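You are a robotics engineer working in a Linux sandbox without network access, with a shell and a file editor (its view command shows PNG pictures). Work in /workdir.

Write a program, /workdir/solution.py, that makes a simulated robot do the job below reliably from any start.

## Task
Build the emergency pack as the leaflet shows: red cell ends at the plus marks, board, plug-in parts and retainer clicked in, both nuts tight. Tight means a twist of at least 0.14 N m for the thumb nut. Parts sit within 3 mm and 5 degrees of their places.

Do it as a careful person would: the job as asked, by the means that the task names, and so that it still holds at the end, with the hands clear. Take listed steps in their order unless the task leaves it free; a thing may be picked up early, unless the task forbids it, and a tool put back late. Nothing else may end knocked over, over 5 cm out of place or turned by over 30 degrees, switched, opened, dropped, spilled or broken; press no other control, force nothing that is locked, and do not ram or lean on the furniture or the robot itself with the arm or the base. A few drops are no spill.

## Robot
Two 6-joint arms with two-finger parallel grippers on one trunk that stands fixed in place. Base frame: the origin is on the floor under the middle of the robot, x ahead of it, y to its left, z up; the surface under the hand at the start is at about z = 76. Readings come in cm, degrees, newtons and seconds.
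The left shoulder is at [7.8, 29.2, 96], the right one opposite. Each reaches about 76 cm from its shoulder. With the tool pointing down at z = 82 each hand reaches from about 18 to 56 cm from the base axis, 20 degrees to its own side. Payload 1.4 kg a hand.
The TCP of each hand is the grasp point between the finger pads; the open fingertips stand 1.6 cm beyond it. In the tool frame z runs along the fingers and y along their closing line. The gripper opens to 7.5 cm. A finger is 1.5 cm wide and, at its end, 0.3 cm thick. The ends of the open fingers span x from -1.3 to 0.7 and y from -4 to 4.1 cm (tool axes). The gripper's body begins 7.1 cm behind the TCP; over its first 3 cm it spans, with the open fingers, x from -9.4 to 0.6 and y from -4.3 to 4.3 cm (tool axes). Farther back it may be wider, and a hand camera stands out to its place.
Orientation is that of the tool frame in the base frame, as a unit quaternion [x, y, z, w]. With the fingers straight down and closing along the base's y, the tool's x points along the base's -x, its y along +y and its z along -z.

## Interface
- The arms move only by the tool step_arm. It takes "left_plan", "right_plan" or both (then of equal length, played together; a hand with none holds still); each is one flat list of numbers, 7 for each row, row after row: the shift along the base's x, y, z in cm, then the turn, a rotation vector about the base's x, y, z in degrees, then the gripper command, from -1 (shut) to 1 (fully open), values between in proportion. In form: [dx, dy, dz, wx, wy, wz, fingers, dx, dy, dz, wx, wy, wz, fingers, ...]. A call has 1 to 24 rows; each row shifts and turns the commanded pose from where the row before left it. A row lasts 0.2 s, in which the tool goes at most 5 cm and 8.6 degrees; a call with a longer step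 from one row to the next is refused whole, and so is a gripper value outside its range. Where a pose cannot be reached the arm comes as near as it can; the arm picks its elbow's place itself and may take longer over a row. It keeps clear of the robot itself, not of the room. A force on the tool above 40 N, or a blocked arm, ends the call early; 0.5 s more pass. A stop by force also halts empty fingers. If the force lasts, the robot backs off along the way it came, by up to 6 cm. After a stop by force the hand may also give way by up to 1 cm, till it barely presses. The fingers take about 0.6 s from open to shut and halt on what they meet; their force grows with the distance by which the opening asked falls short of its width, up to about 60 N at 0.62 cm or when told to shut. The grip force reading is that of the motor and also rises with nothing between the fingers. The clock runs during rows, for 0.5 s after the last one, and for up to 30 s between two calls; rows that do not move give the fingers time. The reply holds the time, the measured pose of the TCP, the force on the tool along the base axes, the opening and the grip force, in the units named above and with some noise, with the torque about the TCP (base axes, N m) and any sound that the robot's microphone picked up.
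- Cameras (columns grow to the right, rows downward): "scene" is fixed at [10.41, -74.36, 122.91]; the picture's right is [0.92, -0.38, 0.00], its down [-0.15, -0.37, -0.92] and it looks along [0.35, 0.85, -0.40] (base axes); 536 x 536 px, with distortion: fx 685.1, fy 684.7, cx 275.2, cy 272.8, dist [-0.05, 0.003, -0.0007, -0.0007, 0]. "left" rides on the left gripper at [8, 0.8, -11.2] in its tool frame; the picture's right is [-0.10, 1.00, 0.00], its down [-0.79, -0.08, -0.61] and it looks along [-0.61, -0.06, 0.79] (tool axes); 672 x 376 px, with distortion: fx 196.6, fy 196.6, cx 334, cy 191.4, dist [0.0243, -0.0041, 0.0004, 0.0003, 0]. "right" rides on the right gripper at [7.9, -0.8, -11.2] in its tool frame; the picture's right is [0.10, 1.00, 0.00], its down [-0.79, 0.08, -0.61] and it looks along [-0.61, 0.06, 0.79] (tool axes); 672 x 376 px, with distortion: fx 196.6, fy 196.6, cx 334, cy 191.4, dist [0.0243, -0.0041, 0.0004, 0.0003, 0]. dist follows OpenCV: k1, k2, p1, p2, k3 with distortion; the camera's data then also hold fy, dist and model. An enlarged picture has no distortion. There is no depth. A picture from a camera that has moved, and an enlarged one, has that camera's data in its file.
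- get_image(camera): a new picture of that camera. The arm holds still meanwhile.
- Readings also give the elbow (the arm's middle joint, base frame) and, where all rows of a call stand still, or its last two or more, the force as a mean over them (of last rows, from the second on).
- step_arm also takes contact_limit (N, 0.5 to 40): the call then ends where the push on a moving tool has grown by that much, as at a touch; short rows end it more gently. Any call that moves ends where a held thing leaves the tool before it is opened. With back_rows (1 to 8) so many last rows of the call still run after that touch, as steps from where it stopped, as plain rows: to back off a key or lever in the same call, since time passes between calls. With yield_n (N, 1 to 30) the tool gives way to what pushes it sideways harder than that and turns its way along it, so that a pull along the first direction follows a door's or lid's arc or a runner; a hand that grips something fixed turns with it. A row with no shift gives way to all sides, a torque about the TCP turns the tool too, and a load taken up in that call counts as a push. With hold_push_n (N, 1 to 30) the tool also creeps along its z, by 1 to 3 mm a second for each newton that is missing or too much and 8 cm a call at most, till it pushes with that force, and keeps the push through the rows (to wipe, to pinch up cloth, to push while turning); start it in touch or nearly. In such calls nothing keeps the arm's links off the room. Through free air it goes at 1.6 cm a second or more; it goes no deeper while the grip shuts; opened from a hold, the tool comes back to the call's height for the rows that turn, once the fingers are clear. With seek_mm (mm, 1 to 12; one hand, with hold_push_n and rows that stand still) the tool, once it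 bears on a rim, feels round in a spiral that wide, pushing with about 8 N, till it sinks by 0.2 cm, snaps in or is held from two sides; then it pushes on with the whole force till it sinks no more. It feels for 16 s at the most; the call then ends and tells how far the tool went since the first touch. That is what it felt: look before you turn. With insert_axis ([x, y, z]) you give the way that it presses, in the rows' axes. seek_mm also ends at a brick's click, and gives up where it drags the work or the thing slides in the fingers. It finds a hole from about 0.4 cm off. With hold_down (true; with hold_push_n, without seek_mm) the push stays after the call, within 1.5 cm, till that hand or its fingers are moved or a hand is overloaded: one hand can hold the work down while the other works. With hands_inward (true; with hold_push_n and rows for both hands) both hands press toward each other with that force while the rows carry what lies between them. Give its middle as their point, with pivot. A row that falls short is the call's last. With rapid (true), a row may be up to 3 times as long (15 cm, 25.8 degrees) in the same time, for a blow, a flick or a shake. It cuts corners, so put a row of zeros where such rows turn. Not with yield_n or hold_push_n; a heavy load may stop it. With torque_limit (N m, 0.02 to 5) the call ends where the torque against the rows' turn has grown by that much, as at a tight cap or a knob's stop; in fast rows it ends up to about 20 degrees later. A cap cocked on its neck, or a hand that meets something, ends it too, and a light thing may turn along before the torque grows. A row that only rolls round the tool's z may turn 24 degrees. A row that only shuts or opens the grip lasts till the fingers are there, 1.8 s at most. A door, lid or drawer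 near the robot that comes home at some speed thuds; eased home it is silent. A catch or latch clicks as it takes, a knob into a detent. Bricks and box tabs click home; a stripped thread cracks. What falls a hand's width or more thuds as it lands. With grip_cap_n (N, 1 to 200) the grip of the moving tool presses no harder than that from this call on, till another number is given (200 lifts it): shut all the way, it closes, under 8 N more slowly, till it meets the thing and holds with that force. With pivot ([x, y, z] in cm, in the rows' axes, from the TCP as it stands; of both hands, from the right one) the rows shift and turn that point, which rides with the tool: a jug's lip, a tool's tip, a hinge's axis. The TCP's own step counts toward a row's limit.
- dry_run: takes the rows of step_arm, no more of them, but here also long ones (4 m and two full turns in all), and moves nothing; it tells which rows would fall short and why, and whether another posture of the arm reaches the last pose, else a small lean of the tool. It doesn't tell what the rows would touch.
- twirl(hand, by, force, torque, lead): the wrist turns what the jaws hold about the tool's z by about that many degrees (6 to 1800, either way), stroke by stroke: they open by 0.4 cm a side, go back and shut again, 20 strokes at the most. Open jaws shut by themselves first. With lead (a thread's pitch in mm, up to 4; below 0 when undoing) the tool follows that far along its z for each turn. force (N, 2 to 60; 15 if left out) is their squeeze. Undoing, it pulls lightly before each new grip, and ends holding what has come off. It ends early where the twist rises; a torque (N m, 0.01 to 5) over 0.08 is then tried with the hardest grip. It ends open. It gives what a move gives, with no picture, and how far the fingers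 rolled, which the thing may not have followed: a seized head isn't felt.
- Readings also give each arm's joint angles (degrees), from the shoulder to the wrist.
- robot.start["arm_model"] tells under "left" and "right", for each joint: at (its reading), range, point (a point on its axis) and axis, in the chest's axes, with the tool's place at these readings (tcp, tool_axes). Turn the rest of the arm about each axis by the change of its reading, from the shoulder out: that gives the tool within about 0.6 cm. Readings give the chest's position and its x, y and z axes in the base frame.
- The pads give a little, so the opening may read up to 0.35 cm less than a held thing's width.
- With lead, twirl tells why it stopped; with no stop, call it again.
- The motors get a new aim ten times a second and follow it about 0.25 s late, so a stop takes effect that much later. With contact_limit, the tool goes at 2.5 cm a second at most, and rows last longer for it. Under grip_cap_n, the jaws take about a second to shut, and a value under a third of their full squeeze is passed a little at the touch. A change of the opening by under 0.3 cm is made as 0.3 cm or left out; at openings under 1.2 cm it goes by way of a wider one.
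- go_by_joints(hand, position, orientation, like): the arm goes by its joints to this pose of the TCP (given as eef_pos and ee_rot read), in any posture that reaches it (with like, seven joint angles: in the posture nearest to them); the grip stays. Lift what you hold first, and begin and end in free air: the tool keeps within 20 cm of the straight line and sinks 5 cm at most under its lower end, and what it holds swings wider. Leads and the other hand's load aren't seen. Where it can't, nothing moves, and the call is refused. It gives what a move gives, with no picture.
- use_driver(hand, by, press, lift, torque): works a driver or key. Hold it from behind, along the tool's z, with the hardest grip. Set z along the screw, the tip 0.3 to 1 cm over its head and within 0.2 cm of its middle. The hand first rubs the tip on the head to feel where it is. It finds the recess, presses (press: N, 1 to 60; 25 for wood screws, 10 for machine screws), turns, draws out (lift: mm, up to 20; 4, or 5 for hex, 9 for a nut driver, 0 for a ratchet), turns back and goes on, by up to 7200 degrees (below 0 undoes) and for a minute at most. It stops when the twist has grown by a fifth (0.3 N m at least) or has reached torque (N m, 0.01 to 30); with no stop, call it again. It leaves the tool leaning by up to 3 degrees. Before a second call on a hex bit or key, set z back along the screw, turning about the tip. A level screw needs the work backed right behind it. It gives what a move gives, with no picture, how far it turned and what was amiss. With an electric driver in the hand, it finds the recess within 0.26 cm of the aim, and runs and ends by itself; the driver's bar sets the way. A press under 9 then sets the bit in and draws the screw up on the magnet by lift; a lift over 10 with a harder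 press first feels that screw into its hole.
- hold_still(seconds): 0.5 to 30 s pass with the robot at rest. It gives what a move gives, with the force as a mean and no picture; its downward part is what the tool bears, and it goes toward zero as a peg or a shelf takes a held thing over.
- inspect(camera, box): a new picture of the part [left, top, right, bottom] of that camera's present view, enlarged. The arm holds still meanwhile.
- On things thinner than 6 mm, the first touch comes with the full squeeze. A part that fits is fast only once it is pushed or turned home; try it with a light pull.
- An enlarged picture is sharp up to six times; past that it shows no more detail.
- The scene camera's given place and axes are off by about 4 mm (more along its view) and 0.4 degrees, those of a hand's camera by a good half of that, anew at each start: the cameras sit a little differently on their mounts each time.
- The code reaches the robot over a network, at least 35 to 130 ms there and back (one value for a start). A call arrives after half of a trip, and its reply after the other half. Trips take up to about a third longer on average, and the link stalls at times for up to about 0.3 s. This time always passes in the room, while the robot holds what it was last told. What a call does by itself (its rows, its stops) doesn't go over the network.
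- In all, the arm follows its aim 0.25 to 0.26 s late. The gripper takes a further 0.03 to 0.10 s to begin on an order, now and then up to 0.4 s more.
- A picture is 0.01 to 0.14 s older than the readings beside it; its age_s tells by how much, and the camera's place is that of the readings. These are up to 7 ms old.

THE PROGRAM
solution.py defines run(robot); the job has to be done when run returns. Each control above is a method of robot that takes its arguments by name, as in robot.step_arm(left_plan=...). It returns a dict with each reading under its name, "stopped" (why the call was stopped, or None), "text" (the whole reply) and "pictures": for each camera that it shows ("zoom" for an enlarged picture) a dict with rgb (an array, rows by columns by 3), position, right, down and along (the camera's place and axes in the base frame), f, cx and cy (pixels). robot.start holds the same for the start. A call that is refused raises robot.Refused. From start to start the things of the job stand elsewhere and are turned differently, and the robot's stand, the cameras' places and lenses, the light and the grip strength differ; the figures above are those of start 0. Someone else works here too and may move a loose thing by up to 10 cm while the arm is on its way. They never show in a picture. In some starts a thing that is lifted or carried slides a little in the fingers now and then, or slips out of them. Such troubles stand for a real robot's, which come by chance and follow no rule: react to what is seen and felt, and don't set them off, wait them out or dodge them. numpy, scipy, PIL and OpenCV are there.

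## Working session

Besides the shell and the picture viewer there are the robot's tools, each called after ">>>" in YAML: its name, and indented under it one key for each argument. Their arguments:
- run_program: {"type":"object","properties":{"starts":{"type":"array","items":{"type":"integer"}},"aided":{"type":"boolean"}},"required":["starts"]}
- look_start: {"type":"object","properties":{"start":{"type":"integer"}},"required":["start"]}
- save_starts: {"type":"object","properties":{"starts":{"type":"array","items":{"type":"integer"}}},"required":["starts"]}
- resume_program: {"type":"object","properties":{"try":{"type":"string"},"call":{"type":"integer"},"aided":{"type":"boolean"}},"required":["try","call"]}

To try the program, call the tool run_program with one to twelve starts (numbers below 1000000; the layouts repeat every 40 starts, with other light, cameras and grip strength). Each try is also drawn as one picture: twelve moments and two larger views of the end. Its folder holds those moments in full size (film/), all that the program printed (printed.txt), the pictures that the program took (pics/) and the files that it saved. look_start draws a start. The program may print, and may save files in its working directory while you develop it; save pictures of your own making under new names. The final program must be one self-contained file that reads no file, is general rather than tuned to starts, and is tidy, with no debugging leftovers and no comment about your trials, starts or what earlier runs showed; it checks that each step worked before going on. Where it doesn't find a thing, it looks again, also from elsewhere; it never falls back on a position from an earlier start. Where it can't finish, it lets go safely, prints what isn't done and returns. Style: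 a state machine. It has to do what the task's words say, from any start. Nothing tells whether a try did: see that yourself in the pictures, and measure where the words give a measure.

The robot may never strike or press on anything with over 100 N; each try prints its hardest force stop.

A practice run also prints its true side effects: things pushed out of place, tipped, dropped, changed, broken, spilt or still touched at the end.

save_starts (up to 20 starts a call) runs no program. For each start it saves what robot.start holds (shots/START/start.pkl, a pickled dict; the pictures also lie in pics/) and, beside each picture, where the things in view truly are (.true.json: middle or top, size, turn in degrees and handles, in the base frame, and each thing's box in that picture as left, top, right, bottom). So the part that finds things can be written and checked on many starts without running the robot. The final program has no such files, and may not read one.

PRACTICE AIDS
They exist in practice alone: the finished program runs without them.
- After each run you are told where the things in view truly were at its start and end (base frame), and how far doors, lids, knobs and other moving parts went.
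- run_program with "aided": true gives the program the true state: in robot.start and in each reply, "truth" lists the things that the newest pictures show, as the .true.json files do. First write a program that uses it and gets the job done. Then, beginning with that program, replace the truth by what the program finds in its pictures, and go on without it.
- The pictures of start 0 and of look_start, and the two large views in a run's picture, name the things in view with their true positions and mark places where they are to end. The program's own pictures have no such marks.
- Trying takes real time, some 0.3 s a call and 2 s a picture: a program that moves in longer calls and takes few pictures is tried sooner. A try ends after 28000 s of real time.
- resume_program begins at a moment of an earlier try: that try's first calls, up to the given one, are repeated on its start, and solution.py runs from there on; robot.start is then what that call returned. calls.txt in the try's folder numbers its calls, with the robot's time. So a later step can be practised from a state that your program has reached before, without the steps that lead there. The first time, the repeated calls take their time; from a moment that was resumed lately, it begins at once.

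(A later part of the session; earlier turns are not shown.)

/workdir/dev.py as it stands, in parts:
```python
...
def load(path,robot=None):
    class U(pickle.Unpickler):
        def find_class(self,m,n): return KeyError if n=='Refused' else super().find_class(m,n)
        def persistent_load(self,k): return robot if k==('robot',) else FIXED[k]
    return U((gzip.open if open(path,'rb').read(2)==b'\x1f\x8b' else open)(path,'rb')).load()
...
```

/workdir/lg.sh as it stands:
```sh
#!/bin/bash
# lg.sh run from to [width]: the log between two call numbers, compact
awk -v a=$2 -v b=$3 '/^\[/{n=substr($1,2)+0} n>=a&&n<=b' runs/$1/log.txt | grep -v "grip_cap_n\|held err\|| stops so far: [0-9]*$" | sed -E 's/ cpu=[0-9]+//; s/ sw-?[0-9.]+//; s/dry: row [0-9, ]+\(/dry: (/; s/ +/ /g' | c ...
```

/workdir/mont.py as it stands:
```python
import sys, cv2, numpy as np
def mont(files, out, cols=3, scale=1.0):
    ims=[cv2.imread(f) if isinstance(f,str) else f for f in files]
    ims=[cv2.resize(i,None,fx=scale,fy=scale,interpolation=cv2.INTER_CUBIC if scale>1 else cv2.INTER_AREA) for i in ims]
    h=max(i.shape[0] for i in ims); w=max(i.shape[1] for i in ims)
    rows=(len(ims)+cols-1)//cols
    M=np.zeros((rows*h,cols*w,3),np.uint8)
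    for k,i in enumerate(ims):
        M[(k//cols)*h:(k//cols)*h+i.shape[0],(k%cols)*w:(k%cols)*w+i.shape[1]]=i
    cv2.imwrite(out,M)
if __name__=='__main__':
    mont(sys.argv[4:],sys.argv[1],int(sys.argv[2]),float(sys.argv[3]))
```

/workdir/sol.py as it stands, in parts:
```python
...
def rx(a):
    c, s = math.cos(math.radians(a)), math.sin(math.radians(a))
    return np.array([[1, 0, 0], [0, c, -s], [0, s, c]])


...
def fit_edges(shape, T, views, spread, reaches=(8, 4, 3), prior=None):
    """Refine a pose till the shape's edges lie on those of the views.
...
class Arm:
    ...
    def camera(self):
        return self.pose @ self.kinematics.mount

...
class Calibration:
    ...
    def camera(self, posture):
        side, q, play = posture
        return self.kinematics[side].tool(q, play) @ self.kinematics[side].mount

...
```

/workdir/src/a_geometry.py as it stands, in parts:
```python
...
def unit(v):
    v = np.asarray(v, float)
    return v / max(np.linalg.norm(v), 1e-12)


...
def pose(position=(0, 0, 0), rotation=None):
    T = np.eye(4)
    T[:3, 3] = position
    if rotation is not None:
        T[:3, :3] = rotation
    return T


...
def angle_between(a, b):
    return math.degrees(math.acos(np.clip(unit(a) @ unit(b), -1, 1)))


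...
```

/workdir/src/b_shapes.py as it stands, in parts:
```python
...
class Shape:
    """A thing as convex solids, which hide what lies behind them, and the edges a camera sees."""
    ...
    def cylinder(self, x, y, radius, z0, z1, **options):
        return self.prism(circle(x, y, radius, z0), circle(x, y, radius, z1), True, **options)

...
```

```bash
cd /workdir && ./lg.sh 033_start56 1195 1292 210 | grep -v "^\[.*CHOOSE\|RECOVER\|^ -> \|dry:" | head -40; grep -n "held" runs/033_start56/log.txt | tail -42 | cut -c1-140 | head -24; ./lg.sh 033_start56 1456 1620 210 | grep -v "^ [0-9]* held_\|^\[.*CHOOSE\|RECOVER\|^ -> \|dry:\|view " | head -50;  python3 mont.py tmp/m.jpg 3 0.62 runs/033_start56/dbg/{174,178,181,182,201,202}_*.jpg
```

```text
[1211] t=1433 CHECK cover
 164 case s0.93 n129 moved [ 0.05 0.05 -0.01] [-0. -0.1 -0.2]
 165 seat_cover s0.94 n228 moved [ 0.01 -0. 0. ] [ 0. -0.5 -0. ]
 truth in case cover [0. 0. 2.7] want [0. 0. 2.6] yaw 0.0 tilt 0 case [35.0, -3.0, 78.5] -90.0
[1213] t=1434 PICK nut 1
 pick right nut 1 [ 34.43 -22.77 76.65] width 2.16 lean/y (4, 60) q [ 8. 31. 115. 37. 88. 38.]
 166 nut 1 s0.69 n145 moved [ 0.03 0.09 -0.08] [ 0.4 -0. -0. ]
 descend 1.05:-1 0.55:-0 0.05:0
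 167 held_nut 1 s0.69 n113 moved [-0. -0.01 -0.01] [ 0.3 -1.4 0. ]
[1225] t=1452 CARRY nut 1
 hover right [ 35.06 -15.18 81.8 ] lean/y (1, -149) q [ 35. 23. 116. 41. 91. -85.]
 #1227 step_arm {} F [0.3, -0.4, -0.1] g 43.7 M -0.03 o 0.0 z 83.91 | stopped in row 6 (right hand): the held thing left the tool; the commanded pose is now the measured one | stopped in row 6 (right hand): the
 TROUBLE the right arm was stopped in row 6 (right hand): the held thing left the tool; the commanded pose is now the measured one
[1230] t=1459 LOCATE nut 1
 examine [ 33.67 -22.2 77. ] ['nut 1']
 view 168 nut 0.06 s0.16 a-0.42 d0 | nut -0.04 s0.06 a-0.46 d26 | nut -0.05 s0.10 a-1.00 d88 | nut -0.05 s0.10 a-0.96 d90
 examine [ 30.88 -18.88 76.6 ] ['nut 1']
 view 169 nut 0.92 s0.89 a0.83 d0 | nut 0.92 s0.89 a0.83 d1 | nut 0.77 s0.73 a0.85 d179 | nut 0.77 s0.73 a0.85 d179
 view 170 nut 0.84 s0.74 a0.81 d0 | nut 0.84 s0.73 a0.81 d0 | nut 0.78 s0.77 a0.81 d179 | nut 0.78 s0.77 a0.81 d179
 found nut 1 [ 30.8 -19.14 76.65] up [0. 0. 1.] yaw x/y 0 90 err [0.1 0.26 0.05] (true yaw -31.0 tilt 180)
[1260] t=1496 LOCATE nut 1
[1260] t=1496 PICK nut 1
 pick right nut 1 [ 30.8 -19.14 76.65] width 2.16 lean/y (0, 30) q [ 15. 20. 132. 28. 90. 75.]
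 171 nut 1 s0.71 n144 moved [-0.07 0.26 -0.13] [-0.2 -0.2 0. ]
 descend 0.90:1 0.40:1 -0.01:3
 172 held_nut 1 s0.53 n115 moved [ 0.04 -0.01 0.02] [0.1 0. 0. ]
[1272] t=1514 CARRY nut 1
 hover right [ 35.01 -15.12 81.77] lean/y (0, -149) q [ 35. 22. 117. 41. 90. -86.]
[1276] t=1524 STEADY nut 1
 173 case s0.90 n122 moved [-0.11 -0.06 -0.03] [-0. -0.1 -0.2]
 push 0.57:0 0.49:0 0.38:2 0.36:3 0.27:8 0.23:12 0.21:14
[1290] t=1537 INSERT nut 1
 174 held_nut 1 s0.79 n74 moved [-0.02 0.01 0.01] [ 0. -0.8 -0. ]
 175 case s0.69 n158 moved [ 0.19 -0.12 0.01] [ 0. -0.2 -0. ]
 176 held_nut 1 s0.75 n76 moved [ 0. -0. 0.] [0. 0.3 0. ]
 177 case s0.69 n194 moved [ 0.11 -0.08 -0.02] [-0. -0. -0.2]
 178 stud s0.73 n16 [-0.09 0.02 0. ]
 179 held_nut 1 s0.76 n77 moved [-0. -0. -0.] [-0. -0.3 -0. ]
 180 case s0.67 n272 moved [-0.04 0.01 0.06] [ 0.1 -0.8 0. ]
 181 stud s0.61 n13 [-0.08 0.08 0. ]
595:    167 held_nut 1 s0.69 n113 sw0.013 moved [-0.   -0.01 -0.01] [ 0.3 -1.4  0. ]
596:      held err [ 0.15  0.5  -0.11] (true yaw 99.0 tilt 0)
601:   #1227 step_arm {} F [0.3, -0.4, -0.1] g 43.7 M -0.03 o 0.0 z 83.91 | stopped in row 6 (right hand): the held thing left the tool; the
602:  TROUBLE the right arm was stopped in row 6 (right hand): the held thing left the tool; the commanded pose is now the measured one
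619:    172 held_nut 1 s0.53 n115 sw-0.030 moved [ 0.04 -0.01  0.02] [0.1 0.  0. ]
620:      held err [ 0.02  0.56 -0.2 ] (true yaw -31.0 tilt 180)
630:    174 held_nut 1 s0.79 n74 sw-0.040 moved [-0.02  0.01  0.01] [ 0.  -0.8 -0. ]
631:      held err [ 0.25  0.3  -0.15] (true yaw 150.0 tilt 179)
633:    176 held_nut 1 s0.75 n76 sw-0.039 moved [ 0. -0.  0.] [0.  0.3 0. ]
634:      held err [-0.02  0.33 -0.15] (true yaw 60.0 tilt 179)
637:    179 held_nut 1 s0.76 n77 sw-0.039 moved [-0. -0. -0.] [-0.  -0.3 -0. ]
638:      held err [ 0.27  0.31 -0.19] (true yaw 149.0 tilt 178)
651:    184 held_nut 1 s0.81 n73 sw-0.041 moved [-0.    0.   -0.01] [-0. -0.  0.]
652:      held err [ 0.27  0.27 -0.15] (true yaw 150.0 tilt 179)
654:    186 held_nut 1 s0.74 n79 sw-0.039 moved [ 0.   -0.    0.01] [-0.1  0.1 -0. ]
655:      held err [ 0.04  0.25 -0.17] (true yaw 60.0 tilt 179)
658:    189 held_nut 1 s0.74 n79 sw-0.038 moved [ 0. -0. -0.] [0.1 0.  0. ]
659:      held err [ 0.31  0.29 -0.14] (true yaw 150.0 tilt 179)
672:    194 held_nut 1 s0.81 n69 sw-0.042 moved [-0.  0. -0.] [ 0.  -0.4 -0. ]
673:      held err [ 0.28  0.33 -0.15] (true yaw 150.0 tilt 179)
675:    196 held_nut 1 s0.73 n80 sw-0.040 moved [ 0.   -0.    0.01] [-0.   0.4 -0. ]
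676:      held err [ 0.    0.36 -0.18] (true yaw 60.0 tilt 178)
679:    199 held_nut 1 s0.76 n80 sw-0.040 moved [-0. -0.  0.] [-0.  -0.1  0. ]
680:      held err [ 0.34  0.25 -0.15] (true yaw 150.0 tilt 178)
[1461] t=1752 CARRY nut 1
 hover right [ 35.01 -15.11 81.76] lean/y (1, -149) q [ 35. 23. 117. 41. 91. -85.]
[1465] t=1761 INSERT nut 1
 225 case s0.73 n216 moved [-0.06 0.12 -0. ] [ 0.1 -0. -0. ]
 227 case s0.69 n190 moved [ 0.07 0. -0.09] [-0.1 0.3 -0.1]
 228 stud s0.85 n13 [-0.09 -0.01 0. ]
 230 case s0.66 n265 moved [-0.07 -0.02 0.02] [-0.1 -1.2 0.4]
 231 stud s0.36 n16 [ 0.02 0.08 -0. ]
 stud at [ 35.09 -15.9 79.89]
 descend 1.54:0 1.38:1 1.23:1 1.20:7 1.16:8 1.20:4 1.22:2
 entered 0.92
[1492] t=1789 THREAD nut 1
 232 case s0.88 n83 moved [ 0.21 0.16 -0.16] [ 0.2 -0. -0.2]
 233 case s0.55 n102 moved [-0.07 -0.18 -0.24] [0.7 0. 0.3]
 caught True
[1499] t=1799 SCREW nut 1
 234 case s0.27 n181 moved [-0.26 -0.01 0.04] [0.1 0.4 1.1]
 235 onstud_case s0.27 n181 moved [-0.26 -0.01 0.04] [0.1 0.4 1.1]
 TROUBLE the case is not where it was
[1507] t=1812 LOCATE nut 1
 examine [35.34 -3.03 78.62] ['case']
 found case [35.2 -3.06 78.47] up [0. 0. 1.] yaw x/y -90 0 err [ 0. 0.44 -0.03] (true yaw -91.0 tilt 0)
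[1521] t=1837 LOCATE nut 1
[1521] t=1837 STEADY nut 1
 238 case s0.90 n120 moved [-0.17 -0.04 0.03] [-0.1 -0.1 0. ]
 push 0.65:0 0.46:-0 0.34:1 0.32:3 0.28:7 0.21:9 0.19:12
[1538] t=1856 SCREW nut 1
 239 case s0.69 n213 moved [ 0.24 -0.05 -0.07] [-0. -0.1 -0.1]
 descend 1.16:0 0.62:1 0.19:1 0.00:1
 240 case s0.68 n162 moved [-0.04 -0.17 -0.09] [-0.1 0.6 0. ]
 241 onstud_case s0.68 n162 moved [-0.04 -0.17 -0.09] [-0.1 0.6 0. ]
 hand off [ 0.01 0.12 -0.04] level 0.66
 stroke [0.02 0.02 0.05] base 0.02 False true z 80.6 yaw -152.0
[1561] t=1883 SCREW nut 1
 242 case s0.67 n169 moved [ 0.02 -0.05 -0.1 ] [ 0. 1. -0.3]
 243 onstud_case s0.67 n169 moved [ 0.02 -0.05 -0.1 ] [ 0. 1. -0.3]
 hand off [ 0.06 -0.01 0.19] level 0.64
 244 case s0.67 n180 moved [-0.07 0.03 -0.1 ] [0. 0.9 0.1]
 245 seat_nut 1 s0.75 n126 moved [ 0.03 0.05 -0.2 ] [ 0.9 0.4 -0. ]
 truth in case nut 1 [12.7 0.14 4.6 ] want [12.7 -0. 4.55] yaw -66.0 tilt 180 case [35.3, -3.7, 78.5] -92.0
 stroke [] base 0.02 False true z 80.6 yaw -158.0
[1571] t=1896 SCREW nut 1
 246 case s0.72 n222 moved [ 0.01 -0.04 0.01] [-0.1 0.8 0.2]
 descend 1.18:1 0.67:0 0.17:1 -0.01:0
 247 onstud s0.73 n129 moved [ 0.05 -0.04 -0.02] [ 0.3 0.3 -0. ]
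 hand off [ 0.08 -0.02 -0.07] level -0.29
 stroke [0.02 0. 0. ] base 0.02 False true z 80.6 yaw 23.0
[1596] t=1926 SCREW nut 1
 248 onstud s0.72 n130 moved [ 0.14 -0.08 -0.05] [0.3 0.3 0. ]
 hand off [-0.14 0.03 0.08] level 0.00
```

View /workdir/tmp/m.jpg

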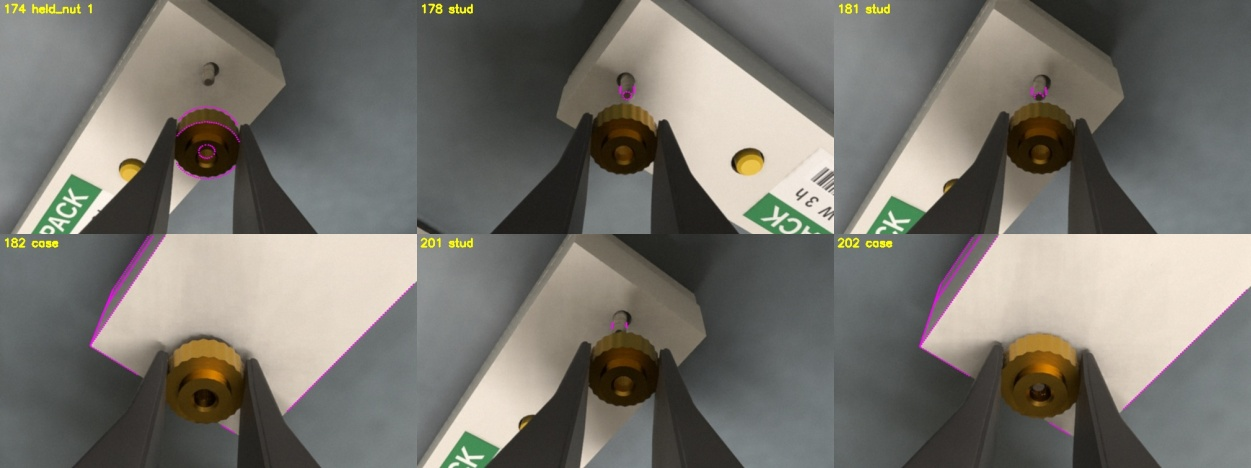

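```bash
cd /workdir && grep -n -A8 "def nut\|\"nut\"" src/c_models.py | head -40; sed -n 88,295p src/d_vision.py; python3 mont.py tmp/m.jpg 3 0.62 runs/033_start56/dbg/{166,167,169,170,171,172}_*.jpg
```

```text
85:def nut_shape():
86-    shape = Shape().cylinder(0, 0, 0.7, 0, 0.36, head=False).cylinder(0, 0, 1.08, 0.36, 1.3)
87-    shape.round_from = 0.0
88-    return shape.outline(circle(0, 0, 0.26, 1.3, 12))
89-
90-
91-def cell_shape():
92-    """A cell lies along its y, with the red end and its nub at +y."""
93-    along_z = Shape().cylinder(0, 0, CELL_RADIUS, -2.5, 1.19).cylinder(0, 0, CELL_RADIUS, 1.19, 2.38)
--
133:          "nut": nut_shape(), "cell": cell_shape(), "rest": rest_shape(), "block": block_shape(),
134-          **{name: plug_shape(name) for name in PLUGS}}

EDGE_CONTRAST = 0.015
EDGE_BLUR = 3.5
SIZE_DOUBT = 0.02


def visible_edges(shape, T, view, spacing=6.0, most=900):
    """Points on the edges of a shape at pose T that the view shows, about `spacing` pixels apart."""
    M = inv(view.camera) @ T
    eye = inv(M)[:3, 3]
    distance = np.linalg.norm(shape.corners() - eye, axis=1)
    index, fraction = shape.samples(eye, spacing * 0.5 * (distance.min() + distance.mean()) / view.f)
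    points = shape.points(index, fraction)[0]
    seen = apply(M, points)
    keep = np.flatnonzero((seen[:, 2] > 1) & view.within(view.pixels(seen)))
    keep = keep[::1 + len(keep) // (2 * most)]
    keep = keep[~shape.hides(points[keep], eye)]
    keep = keep[~view.screened(seen[keep])]
    return index[keep], fraction[keep]


def distinct(pixels, normals, ranks, spacing):
    """Which edge points have no stronger edge running so close that the two blur into one."""
    first, second = cKDTree(pixels).query_pairs(0.6 * spacing + EDGE_BLUR, output_type="ndarray").T
    apart = pixels[second] - pixels[first]
    across = np.abs((apart * normals[first]).sum(1))
    merged = (np.abs((normals[first] * normals[second]).sum(1)) > 0.9) & (across < EDGE_BLUR)
    merged &= np.linalg.norm(apart, axis=1) ** 2 - across ** 2 < (0.6 * spacing) ** 2
    keep = np.ones(len(pixels), bool)
    keep[first[merged & (ranks[first] < ranks[second] - 0.1)]] = False
    keep[second[merged & (ranks[second] < ranks[first] - 0.1)]] = False
    return keep


def edge_points(shape, T, view, spacing=6.0, most=900):
    """The distinct edge points of a shape, with their pixels and normals in the view."""
    index, fraction = visible_edges(shape, T, view, spacing, most)
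    points, directions = shape.points(index, fraction)
    eye = apply(inv(T), view.camera[:3, 3])
    points = points + shape.insets(index, eye)
    pixels, normals = edge_pixels(points, directions, T, view)
    keep = distinct(pixels, normals, shape.ranks(index, eye), spacing)
    return points[keep], pixels[keep], normals[keep]


def edge_pixels(points, directions, T, view):
    """Pixels of edge points, and the normals of their edges in the picture."""
    M = inv(view.camera) @ T
    pixels = view.pixels(apply(M, points))
    along = view.pixels(apply(M, points + 0.01 * directions)) - pixels
    along /= np.linalg.norm(along, axis=1)[:, None] + 1e-9
    return pixels, np.column_stack([-along[:, 1], along[:, 0]])


def edge_candidates(view, pixels, normals, reach):
    """Offsets along the normals at which the picture has an edge, and their weights."""
    steps = np.arange(-reach - 2, reach + 3, dtype=float)
    tangents = np.column_stack([normals[:, 1], -normals[:, 0]])
    line = pixels[:, None] + steps[None, :, None] * normals[:, None]
    rows = [view.colours(line + k * tangents[:, None]) for k in (-1.5, 0, 1.5)]
    profile = sum(rows) / 3
    across = np.sqrt(((profile[:, 2:] - profile[:, :-2]) ** 2).mean(2)) / 2
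    lengthwise = np.sqrt(((rows[2] - rows[0])[:, 1:-1] ** 2).mean(2)) / 3
    before, here, after = across[:, :-2], across[:, 1:-1], across[:, 2:]
    peak = (here >= before) & (here > after) & (lengthwise[:, 1:-1] < 0.6 * here)
    offsets = steps[2:-2] + 0.5 * (before - after) / np.minimum(before - 2 * here + after, -1e-6) * peak
    strength = here / (profile[:, 2:-2].mean(2) + 25.0)
    return offsets, peak * strength ** 2 / (strength ** 2 + EDGE_CONTRAST ** 2)


def nudge(T, step):
    """A pose moved by a shift and a turn in its own axes."""
    return T @ pose(step[:3], rot(step[3:]))


class Fit:
    """A pose found in pictures, the share of the edges that agree, and its information matrix."""

    def __init__(self, T, support=0.0, information=None, count=0):
        self.pose, self.support, self.information, self.count = T, support, information, count


def fit_edges(shape, T, views, spread, reaches=(8, 4, 3), prior=None):
    """Refine a pose till the shape's edges lie on those of the views.

    `spread` tells how far, along and about its own axes, it may lie from `prior`. The shape may swell a little.
    """
    prior = T if prior is None else prior
    stiffness = np.eye(7) / SIZE_DOUBT ** 2
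    stiffness[:6, :6] = np.diag(1.0 / np.square(spread)) if np.ndim(spread) == 1 else np.linalg.inv(spread)
    result, swell = Fit(T, information=stiffness[:6, :6]), 0.0
    low, high = shape.corners().min(0), shape.corners().max(0)
    for reach in reaches:
        found = []
        for view in views:
            points, pixels, normals = edge_points(shape, T, view)
            if len(points) >= 6:
                found.append((view, points, pixels, normals) + edge_candidates(view, pixels, normals, reach))
        if not found:
            return result
        for width in (0.6 * reach, 0.45 * reach, 0.33 * reach, 0.25 * reach):
            width = max(width, 0.8)
            off = inv(prior) @ T
            H, g = stiffness.copy(), -stiffness @ np.concatenate([off[:3, 3], rotvec(off), [swell]])
            agree = []
            for view, points, pixels, normals, offsets, weights in found:
                M, outward = inv(view.camera) @ T, (2 * points - low - high) / (high - low).max()
                seen = apply(M, points + swell * outward)
                errors = offsets - ((view.pixels(seen) - pixels) * normals).sum(1)[:, None]
                merit = weights / (1 + (errors / width) ** 2) ** 2
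                best = np.arange(len(points)), merit.argmax(1)
                error, weight = errors[best], merit[best]
                pull = np.column_stack([normals, -(normals * seen[:, :2]).sum(1) / seen[:, 2]])
                pull = (pull * view.f / seen[:, 2:]) @ M[:3, :3]
                J = np.column_stack([pull, np.radians(np.cross(points, pull)), (pull * outward).sum(1)])
                J[points[:, 2] >= shape.round_from, 5] = 0
                weight = weight * min(0.5, 60.0 / len(points))
                H += J.T @ (J * weight[:, None])
                g += J.T @ (weight * error)
                agree.append(weights[best] * np.exp(-0.5 * (error / 1.5) ** 2))
            step = np.linalg.solve(H, g)
            T, swell = nudge(T, step[:6]), swell + step[6]
        agree = np.concatenate(agree)
        result = Fit(T, float(agree.mean()), H[:6, :6] - np.outer(H[6, :6], H[6, :6]) / H[6, 6], len(agree))
        result.swell = swell
    return result


def search_edges(shape, poses, view, reach, slack=3.0, keep=3, axes=(X, Y)):
    """The best of the given poses, with their scores; each is tried with shifts of up to `reach` along two axes."""
    maps = view.slopes(round(slack))
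    ranked = []
    for T in poses:
        points, pixels, normals = edge_points(shape, T, view, 8.0, 200)
        if len(points) < 6:
            continue
        bins = np.round(np.arctan2(normals[:, 1], normals[:, 0]) * 8 / math.pi).astype(int) % 8
        placed = apply(T, points)
        first, second = (view.project(placed + 0.1 * axis) * 10 - pixels * 10 for axis in axes)
        step = max(0.9 * slack / np.median(np.maximum(np.hypot(*first.T), np.hypot(*second.T))), reach / 30)
        line = np.arange(-math.ceil(reach / step), math.ceil(reach / step) + 1) * step
        shifts = grid(line, line)
        shifts = shifts[np.hypot(*shifts.T) <= reach + step / 2]
        at = pixels + shifts[:, :1, None] * first + shifts[:, 1:, None] * second
        u, v = (np.clip(at[..., k] + 0.5, 0, view.size[k] - 1).astype(np.int32) for k in (0, 1))
        scores = maps[bins, v, u].mean(1)
        best = scores.argmax()
        ranked.append((float(scores[best]), shifted(T, shifts[best] @ np.array(axes))))
    ranked.sort(key=lambda item: -item[0])
    return ranked[:keep]


def across_sight(view, point):
    """Two axes square to the line of sight to a point."""
    sight = unit(point - view.camera[:3, 3])
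    first = unit(np.cross(view.camera[:3, 1], sight))
    return first, np.cross(sight, first)


def find_shape(shape, T, view, spread, reach):
    """The best fit of a shape to a picture, within about `reach` of pose T."""
    axes = across_sight(view, apply(T, shape.corners().mean(0)))
    slack = max(3.0, reach * view.scale(T[:3, 3]) / 12)
    starts = [T] + [start for _, start in search_edges(shape, [T], view, reach, slack, 1, axes)]
    fits = [fit_edges(shape, start, [view], spread, (int(3 * slack), int(2 * slack), 4, 3), T) for start in starts]
    return max(fits, key=lambda fit: fit.support)


def find_large_shape(shape, T, view, spread, reach=1.5):
    """The best fit of a large shape that lies flat: searched for repeatedly, as its many edges lead a fit astray."""
    best = fit_edges(shape, T, [view], spread, (4, 4, 3))
    for again in (False, True, True):
        start = best.pose if again else T
        middle = view.on_plane(view.centre, start[2, 3] + 1)
        turned = [pose(middle, rz(angle)) @ pose(-middle) @ start for angle in (0, -0.8, 0.8, -1.6, 1.6)]
        fits = [fit_edges(shape, found, [view], spread, (6, 4, 4, 3), T)
                for _, found in search_edges(shape, turned, view, 0.6 if again else reach, keep=2)]
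        before, best = best, max([best] + fits, key=lambda fit: fit.support)
        if again and best.support < before.support + 0.02:
            break
    return best


def find_spin(shape, T, view):
    """The pose of a round thing with a square foot, spun as far as the view shows the foot's edges."""
    along = unit(np.diff(view.project(apply(T, [0 * Z, Z])), axis=0)[0])

    def score(spin):
        points, pixels, normals = edge_points(shape, T @ pose(rotation=rz(spin)), view, 1.5, 3000)
        foot = points[:, 2] < shape.round_from
        if foot.sum() < 3:
            return 0.0
        offsets, weights = edge_candidates(view, pixels[foot], normals[foot], 4)
        errors = offsets - np.linspace(-2, 2, 9)[:, None, None] * (normals[foot] @ along)[:, None]
        return ((weights * np.exp(-0.5 * (errors / 0.7) ** 2)).max(2) - 0.4).sum(1).max()

    spins = np.arange(-45, 45, 1.5)
    scores = ndimage.gaussian_filter1d([score(spin) for spin in spins], 1.0, mode="wrap")
    return T @ pose(rotation=rz(spins[scores.argmax()] * (scores.max() > 3.5)))


def spread_about(T, centre, shifts, turns, axes=np.eye(3)):
    """Covariance, in the own axes of pose T, of shifts along given axes and turns about them at `centre`."""
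    R = T[:3, :3]
    J = np.zeros((6, 6))
    J[:3, :3] = J[3:, 3:] = R.T @ axes
    J[:3, 3:] = R.T @ np.radians(np.cross(axes.T, T[:3, 3] - centre)).T
    return J @ np.diag(np.square(np.append(shifts * np.ones(3), turns * np.ones(3)))) @ J.T
```

View /workdir/tmp/m.jpg

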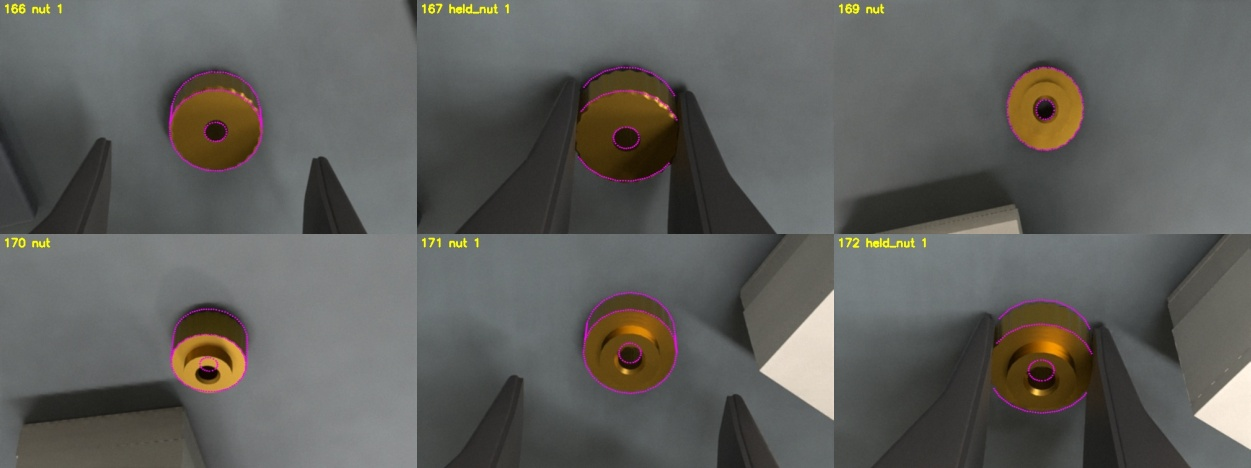

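```bash
cd /workdir && grep -n -A22 "def cylinder" src/b_shapes.py; grep -n "^STUD" -B1 -A2 src/*.py; cat > tmp/n1.py <<'EOF'
from dev import *
COLLAR=Shape().cylinder(0,0,0.7,0,0.36)
rows=[]
for f in sorted(glob.glob('runs/03[0-3]*/dbg/*_nut*.pkl')):
    if 'held' in f or 'seat' in f: continue
    view,items=load(f); T=items[0][1]
    if abs(T[2,2])<0.8: continue
    face=T@(pose(1.3*Z) if T[2,2]>0 else pose(0.36*Z,rx(180)))
    fit=fit_edges(COLLAR,face,[view],[0.04,0.04,0.04,1,1,1],(4,3))
    sight=unit(T[:3,3]-view.camera[:3,3])
    rows.append((round(fit.support,2),fit.count,round(T[2,2]),round(angle_between(sight,-Z)),f[5:]))
rows.sort()
pick=[r for r in rows if 'nut.pkl' not in r[-1]]; ex=[r for r in rows if 'nut.pkl' in r[-1]]
print(len(pick),len(ex))
for r in pick[-8:]+ex[-14:]: print(r)
EOF
./py tmp/n1.py
```

```text
52:    def cylinder(self, x, y, radius, z0, z1, **options):
53-        return self.prism(circle(x, y, radius, z0), circle(x, y, radius, z1), True, **options)
54-
55-    def outline(self, corners, normal=Z):
56-        """A mark drawn on a face."""
57-        corners = np.asarray(corners, float)
58-        for a, b in zip(corners, np.roll(corners, -1, 0)):
59-            self.edges.append((a, b, normal, normal, False, 0.0))
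60-        return self
61-
62-    def frame(self, x, y, half_x, half_y, wall, z0, z1, floor, bevel=0.1, drop=0.15):
63-        """Four walls round an opening whose mouth has these half sizes and narrows by a bevel."""
64-        def ring(grow, z):
65-            return rectangle(x - half_x - grow, x + half_x + grow, y - half_y - grow, y + half_y + grow, z)
66-
67-        foot, rim, mouth = ring(wall, z0), ring(wall, z1), ring(0, z1)
68-        throat, base = ring(-bevel, z1 - drop), ring(-bevel, floor)
69-        outward = np.array([-Y, X, Y, -X])
70-        for i, n in enumerate(outward):
71-            j, slope = (i + 1) % 4, unit(bevel * Z - drop * n)
72-            self.edges += [(*edge, False, 0.0) for edge in (
73-                (foot[i], foot[j], n, n), (rim[i], rim[j], n, Z), (foot[i], rim[i], n, outward[i - 1]),
74-                (mouth[i], mouth[j], slope, Z), (throat[i], throat[j], slope, -n), (base[i], base[j], -n, -n))]
src/c_models.py-130-GRIPPER_BODY = Shape().box(-9.4, 0.6, -4.3, 4.3, -14, -7.1).box(-7.5, 0.6, -5.9, 5.9, -7.1, -4.5)
src/c_models.py:131:STUD = add_stud(Shape(), 0, 0.3, STUD_TOP - COVER_TOP)
src/c_models.py-132-SHAPES = {"case": case_shape(), "board": board_shape(), "retainer": retainer_shape(), "cover": cover_shape(),
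src/c_models.py-133-          "nut": nut_shape(), "cell": cell_shape(), "rest": rest_shape(), "block": block_shape(),
--
src/l_handling.py-11-OVERVIEW = {"cover": 4.7, "nut": 4.2}
src/l_handling.py:12:STUD_SIGHT = 3.0             # the height of a nut from which all of its stud shows
src/l_handling.py-13-NUT_WIDTH, NUT_OPENING = 2.16, 3.8
src/l_handling.py-14-NUT_GRIP = 2.1               # how high the tool is above the foot of the nut that it turns
47 179
(0.14, 81, 1, 27, '031_start5/dbg/167_nut1.pkl')
(0.15, 78, 1, 28, '032_start42/dbg/074_nut2.pkl')
(0.15, 79, 1, 26, '033_start15/dbg/233_nut1.pkl')
(0.15, 79, 1, 28, '033_start91/dbg/140_nut2.pkl')
(0.16, 80, 1, 26, '033_start86/dbg/165_nut1.pkl')
(0.17, 79, 1, 26, '031_start1/dbg/171_nut1.pkl')
(0.2, 80, 1, 27, '033_start13/dbg/293_nut2.pkl')
(0.64, 78, 1, 26, '033_start56/dbg/171_nut1.pkl')
(0.21, 61, 1, 44, '030_start4/dbg/016_nut.pkl')
(0.21, 61, 1, 44, '031_start5/dbg/018_nut.pkl')
(0.21, 61, 1, 44, '033_start12/dbg/014_nut.pkl')
(0.22, 61, 1, 44, '033_start15/dbg/020_nut.pkl')
(0.22, 74, 1, 43, '033_start13/dbg/014_nut.pkl')
(0.23, 60, 1, 44, '031_start46/dbg/016_nut.pkl')
(0.23, 60, 1, 44, '033_start86/dbg/202_nut.pkl')
(0.23, 61, 1, 44, '033_start86/dbg/198_nut.pkl')
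(0.23, 75, 1, 42, '033_start18/dbg/016_nut.pkl')
(0.24, 61, 1, 36, '033_start86/dbg/016_nut.pkl')
(0.24, 62, 1, 44, '033_start17/dbg/205_nut.pkl')
(0.25, 61, 1, 44, '033_start86/dbg/194_nut.pkl')
(0.51, 39, 1, 2, '033_start56/dbg/169_nut.pkl')
(0.73, 62, 1, 43, '033_start56/dbg/170_nut.pkl')
```

```bash
cd /workdir && ./lg.sh 033_start15 1384 1560 200 | grep -v "^\[.*CHOOSE\|RECOVER\|^ -> \|dry:\|view " | head -48; grep "truth in case" runs/033_start15/log.txt | cut -c1-120
```

```text
[1385] t=1588 PICK cover
 pick left cover [33.8 7.16 77.3 ] width 5.80 lean/y (0, -5) q [ 45. 38. 101. 41. 90. -50.]
 174 cover s0.86 n156 moved [ 0.06 -0.01 -0.03] [-0.2 -0.2 -0.1]
 descend 2.08:3 1.63:3 1.12:2 0.54:2 0.13:2 0.01:2
 175 held_cover s0.91 n112 moved [ 0. 0.01 -0.02] [-0.5 -0. -0.5]
[1403] t=1609 CARRY cover
 hover left [36.57 11.46 79.45] lean/y (1, -10) q [ 38. 35. 104. 42. 90. -63.]
[1406] t=1612 INSERT cover
 176 held_cover s0.91 n108 moved [ 0. 0.01 -0.01] [-0.2 -0.2 -0. ]
 177 case s0.77 n313 moved [ 0.1 0.13 -0. ] [0. 0. 0.]
 descend 1.85:0 1.81:3 1.76:4 1.67:4 1.73:1
 entered 1.43
[1419] t=1624 CARRY cover
 hover left [36.56 11.45 79.44] lean/y (1, -10) q [ 38. 35. 103. 43. 90. -63.]
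[1422] t=1627 INSERT cover
 178 held_cover s0.92 n107 moved [ 0. -0. 0.01] [-0. -0.4 0.1]
 179 case s0.78 n322 moved [-0.02 -0.01 -0.01] [-0. 0.1 -0.2]
 descend 1.89:0 1.84:1 1.73:3 1.66:6 1.74:-0
 entered 1.44
[1438] t=1642 CARRY cover
 hover left [36.56 11.44 79.45] lean/y (1, -10) q [ 38. 35. 103. 43. 90. -62.]
[1441] t=1644 INSERT cover
 180 held_cover s0.90 n106 moved [ 0. 0.01 -0.02] [-0.2 -0.4 0.1]
 181 case s0.72 n290 moved [-0.02 -0.04 -0.01] [-0. -0. 0.1]
 descend 1.88:3 1.81:5 1.79:5 1.84:1
 entered 1.54
[1456] t=1658 CARRY cover
 hover left [36.56 11.44 79.43] lean/y (1, -10) q [ 38. 35. 103. 43. 91. -62.]
[1459] t=1661 INSERT cover
 182 held_cover s0.91 n108 moved [ 0. -0.01 0.03] [ 0.3 -0.2 -0. ]
 183 case s0.76 n302 moved [0.02 0.04 0.02] [-0. 0. -0.1]
 descend 1.94:2 1.82:2 1.73:4 1.74:4 1.81:2
 entered 1.51
[1475] t=1676 CARRY cover
 hover left [36.56 11.43 79.46] lean/y (2, -10) q [ 38. 35. 103. 43. 91. -62.]
[1478] t=1678 INSERT cover
 184 held_cover s0.91 n108 moved [-0. -0. 0.] [-0. 0. 0.]
 185 case s0.74 n291 moved [-0.03 -0.02 0.01] [0. 0. 0.]
 descend 1.84:3 1.76:3 1.72:4 1.75:2
 entered 1.45
[1491] t=1691 CARRY cover
 hover left [36.56 11.43 79.46] lean/y (1, -10) q [ 38. 35. 103. 43. 91. -62.]
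[1494] t=1694 INSERT cover
 186 held_cover s0.89 n108 moved [ 0. 0.01 -0.02] [-0.1 -0.4 0.1]
 187 case s0.76 n309 moved [-0.01 -0.02 0.02] [0. 0. 0.]
 descend 1.93:1 1.80:4 1.75:5 1.72:5 1.77:3
 entered 1.47
[1510] t=1709 CARRY cover
   truth in case board [4.45 0.07 1.7 ] want [4.4  0.   1.65] yaw 0.0 tilt 0 case [44.2, 10.7, 78.5] -100.0
   truth in case selector [0.81 0.04 1.9 ] want [0.8 0.  1.9] yaw 180.0 tilt 0 case [44.2, 10.7, 78.5] -100.0
   truth in case fuse [-1.33  0.07  1.9 ] want [-1.4  0.   1.9] yaw 180.0 tilt 0 case [44.2, 10.7, 78.5] -100.0
   truth in case mains [10.44  0.11  1.9 ] want [10.4 -0.   1.9] yaw 180.0 tilt 0 case [44.2, 10.7, 78.5] -100.0
   truth in case lamp [8.42 0.06 1.9 ] want [ 8.4 -0.   1.9] yaw 0.0 tilt 0 case [44.2, 10.7, 78.5] -100.0
   truth in case button [6.48 0.13 2.6 ] want [6.52 0.   2.6 ] yaw 179.0 tilt 0 case [44.2, 10.7, 78.5] -100.0
   truth in case cell 1 [-10.34  -0.1    1.2 ] want [-10.3    0.01   1.11] yaw 0.0 tilt 12 case [44.2, 10.7, 78.5] -100.
   truth in case cell 2 [-7.53  0.09  1.2 ] want [-7.5   0.01  1.11] yaw 0.0 tilt 10 case [44.2, 10.7, 78.5] -100.0
   truth in case cell 3 [-4.67 -0.01  1.2 ] want [-4.7   0.01  1.11] yaw 0.0 tilt 11 case [44.2, 10.7, 78.5] -100.0
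   truth in case retainer [-7.41  0.01  1.8 ] want [-7.5   0.    1.65] yaw 0.0 tilt 0 case [44.2, 10.7, 78.5] -100.0
```

```bash
cd /workdir && grep -n "held err" runs/033_start15/log.txt | sed -n '/./p' | tail -22 | head -9 | cut -c1-100; sed -n 1,84p src/c_models.py; python3 mont.py tmp/m.jpg 2 0.9 runs/033_start15/dbg/{175,176,177,179}_*.jpg
```

```text
741:      held err [-1.2  -3.11  0.01] (true yaw -100.0 tilt 1)
749:      held err [-1.16 -3.15  0.03] (true yaw -100.0 tilt 1)
757:      held err [-1.14 -3.16  0.03] (true yaw -99.0 tilt 1)
765:      held err [-1.16 -3.17 -0.05] (true yaw -99.0 tilt 1)
773:      held err [-1.11 -3.13  0.07] (true yaw -99.0 tilt 1)
781:      held err [-1.12 -3.16  0.05] (true yaw -100.0 tilt 1)
789:      held err [-1.2  -3.18  0.02] (true yaw -99.0 tilt 1)
797:      held err [-1.13 -3.15  0.  ] (true yaw -99.0 tilt 1)
811:      held err [-0.64 -3.18  0.07] (true yaw -90.0 tilt 1)


# ------------------------------------------------------------------ models
# The case's origin is the middle of its underside; its +x end takes the board.

POST_X, STUD_TOP, POST_TOP, COVER_TOP = 12.7, 4.95, 3.6, 3.9
CELL_BAY_X, CELL_PITCH, CELL_RADIUS = -7.5, 2.8, 0.715
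BOARD_X, BOARD_Z = 4.4, 0.6
CELL_XS = [CELL_BAY_X + k * CELL_PITCH for k in (-1, 0, 1)]

# Plug-in parts: place along the board, half sizes of the plug.
PLUGS = {"selector": (-3.6, 0.4, 0.5), "fuse": (-5.8, 0.3, 1.15), "mains": (6.0, 0.35, 0.95),
         "lamp": (4.0, 0.35, 0.7), "button": (2.0, 0.3, 0.3)}


def add_clips(shape, x, floor, saddle):
    for y in (-1.75, 1.75):
        shape.block(x, y, 0.75, 0.254, floor, saddle)
        section = [(0.75, floor), (1.06, floor), (1.06, saddle + 0.9), (0.907, saddle + 0.9), (0.75, saddle + 0.68)]
        for k in (-1, 1):
            shape.prism(*[[[x + k * u, v, z] for u, z in section] for v in (y - 0.254, y + 0.254)])


def add_plug(shape, x, half_x, half_y, length):
    tip = rectangle(x - half_x + 0.08, x + half_x - 0.08, 0.08 - half_y, half_y - 0.08, 0)
    shape.prism(tip, rectangle(x - half_x, x + half_x, -half_y, half_y, 0.12))
    return shape.block(x, 0, half_x, half_y, 0.12, length, foot=False)


def add_stud(shape, x, foot, tip):
    shape.cylinder(x, 0, 0.25, foot, tip - 0.15, head=False, foot=False)
    return shape.prism(circle(x, 0, 0.25, tip - 0.15), circle(x, 0, 0.15, tip), True, foot=False)


def case_shape():
    shape = Shape().frame(0, 0, 13.79, 2.69, 0.21, 0, 1.3, 0.2, 0.095, 0.11)
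    shape.box(-14, 14, -2.9, 2.9, 0, 0.2, edges=False)
    for k in (-1, 1):
        add_stud(shape.cylinder(k * POST_X, 0, 0.55, 0.2, POST_TOP), k * POST_X, POST_TOP, STUD_TOP)
        section = [(7.04, 0.2), (7.35, 0.2), (7.35, 1.19), (7.2, 1.19), (7.04, 0.99)]
        shape.prism(*[[[BOARD_X + k * u, y, z] for u, z in section] for y in (-2.6, 2.6)])
        shape.box(BOARD_X - 7.04, BOARD_X + 7.04, *sorted((k * 1.9, k * 2.6)), 0.2, BOARD_Z)
        shape.frame(CELL_BAY_X + k * CELL_PITCH / 2, 0, 0.31, 0.71, 0.116, 0.2, 0.8, 0.2, 0.095, 0.11)
    for x in CELL_XS:
        add_clips(shape, x, 0.2, 0.4)
        arm = np.array([[0.14, 0.14, 0], [0.59, 0.14, 0], [0.59, -0.14, 0]])
        shape.outline(np.vstack([arm @ rz(90 * k) for k in range(4)]) + [x, 0.82, 0.2])
    return shape


def board_shape():
    shape = Shape().block(0, 0, 7, 2.5, 0, 0.2).block(-0.8, 0, 1.09, 1.09, 0.2, 2.08)
    shape.block(-0.8, 0, 0.6, 1.11, 0.2, 2.1)
    for x, half_x, half_y in PLUGS.values():
        shape.frame(x, 0, half_x + 0.12, half_y + 0.12, 0.11, 0.2, 1.0, 0.2)
        shape.outline(rectangle(x - 0.86, x + 0.86, -half_y - 0.72, half_y + 0.72, 0.2))
    for x, y in ((-3.8, 1.8), (2.0, 1.8), (2.0, -1.8)):
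        shape.cylinder(x, y, 0.4, 0.2, 0.88)
    return shape


def plug_shape(name):
    _, half_x, half_y = PLUGS[name]
    shape = add_plug(Shape(), 0, half_x, half_y, 0.7)
    if name != "button":
        return shape.block(0, 0, half_x + 0.2, half_y + 0.2, 0.7, 2.0, fillet=0.07)
    shape.cylinder(0, 0, 0.55, 0.7, 3.25).round_from = 0.69
    return shape.prism(circle(0, 0, 0.55, 3.25), circle(0, 0, 0.4, 3.4), True, foot=False)


def retainer_shape():
    shape = Shape().block(0, 0, 3.6, 0.9, 1.68, 1.95).block(0, 0, 1.8, 0.52, 1.95, 2.9)
    for k in (-1, 1):
        add_plug(shape, k * CELL_PITCH / 2, 0.2, 0.6, 1.68)
    return shape


def cover_shape():
    shape = Shape().block(0, 0, 14, 2.9, 0, 2.6)
    for x, radius in ((-POST_X, 0.32), (POST_X, 0.32), (6.4, 0.67)):
        shape.outline(circle(x, 0, radius, 2.6))
    return shape.outline(rectangle(-10.5, 4.45, 0.67, 2.3, 2.6))
```

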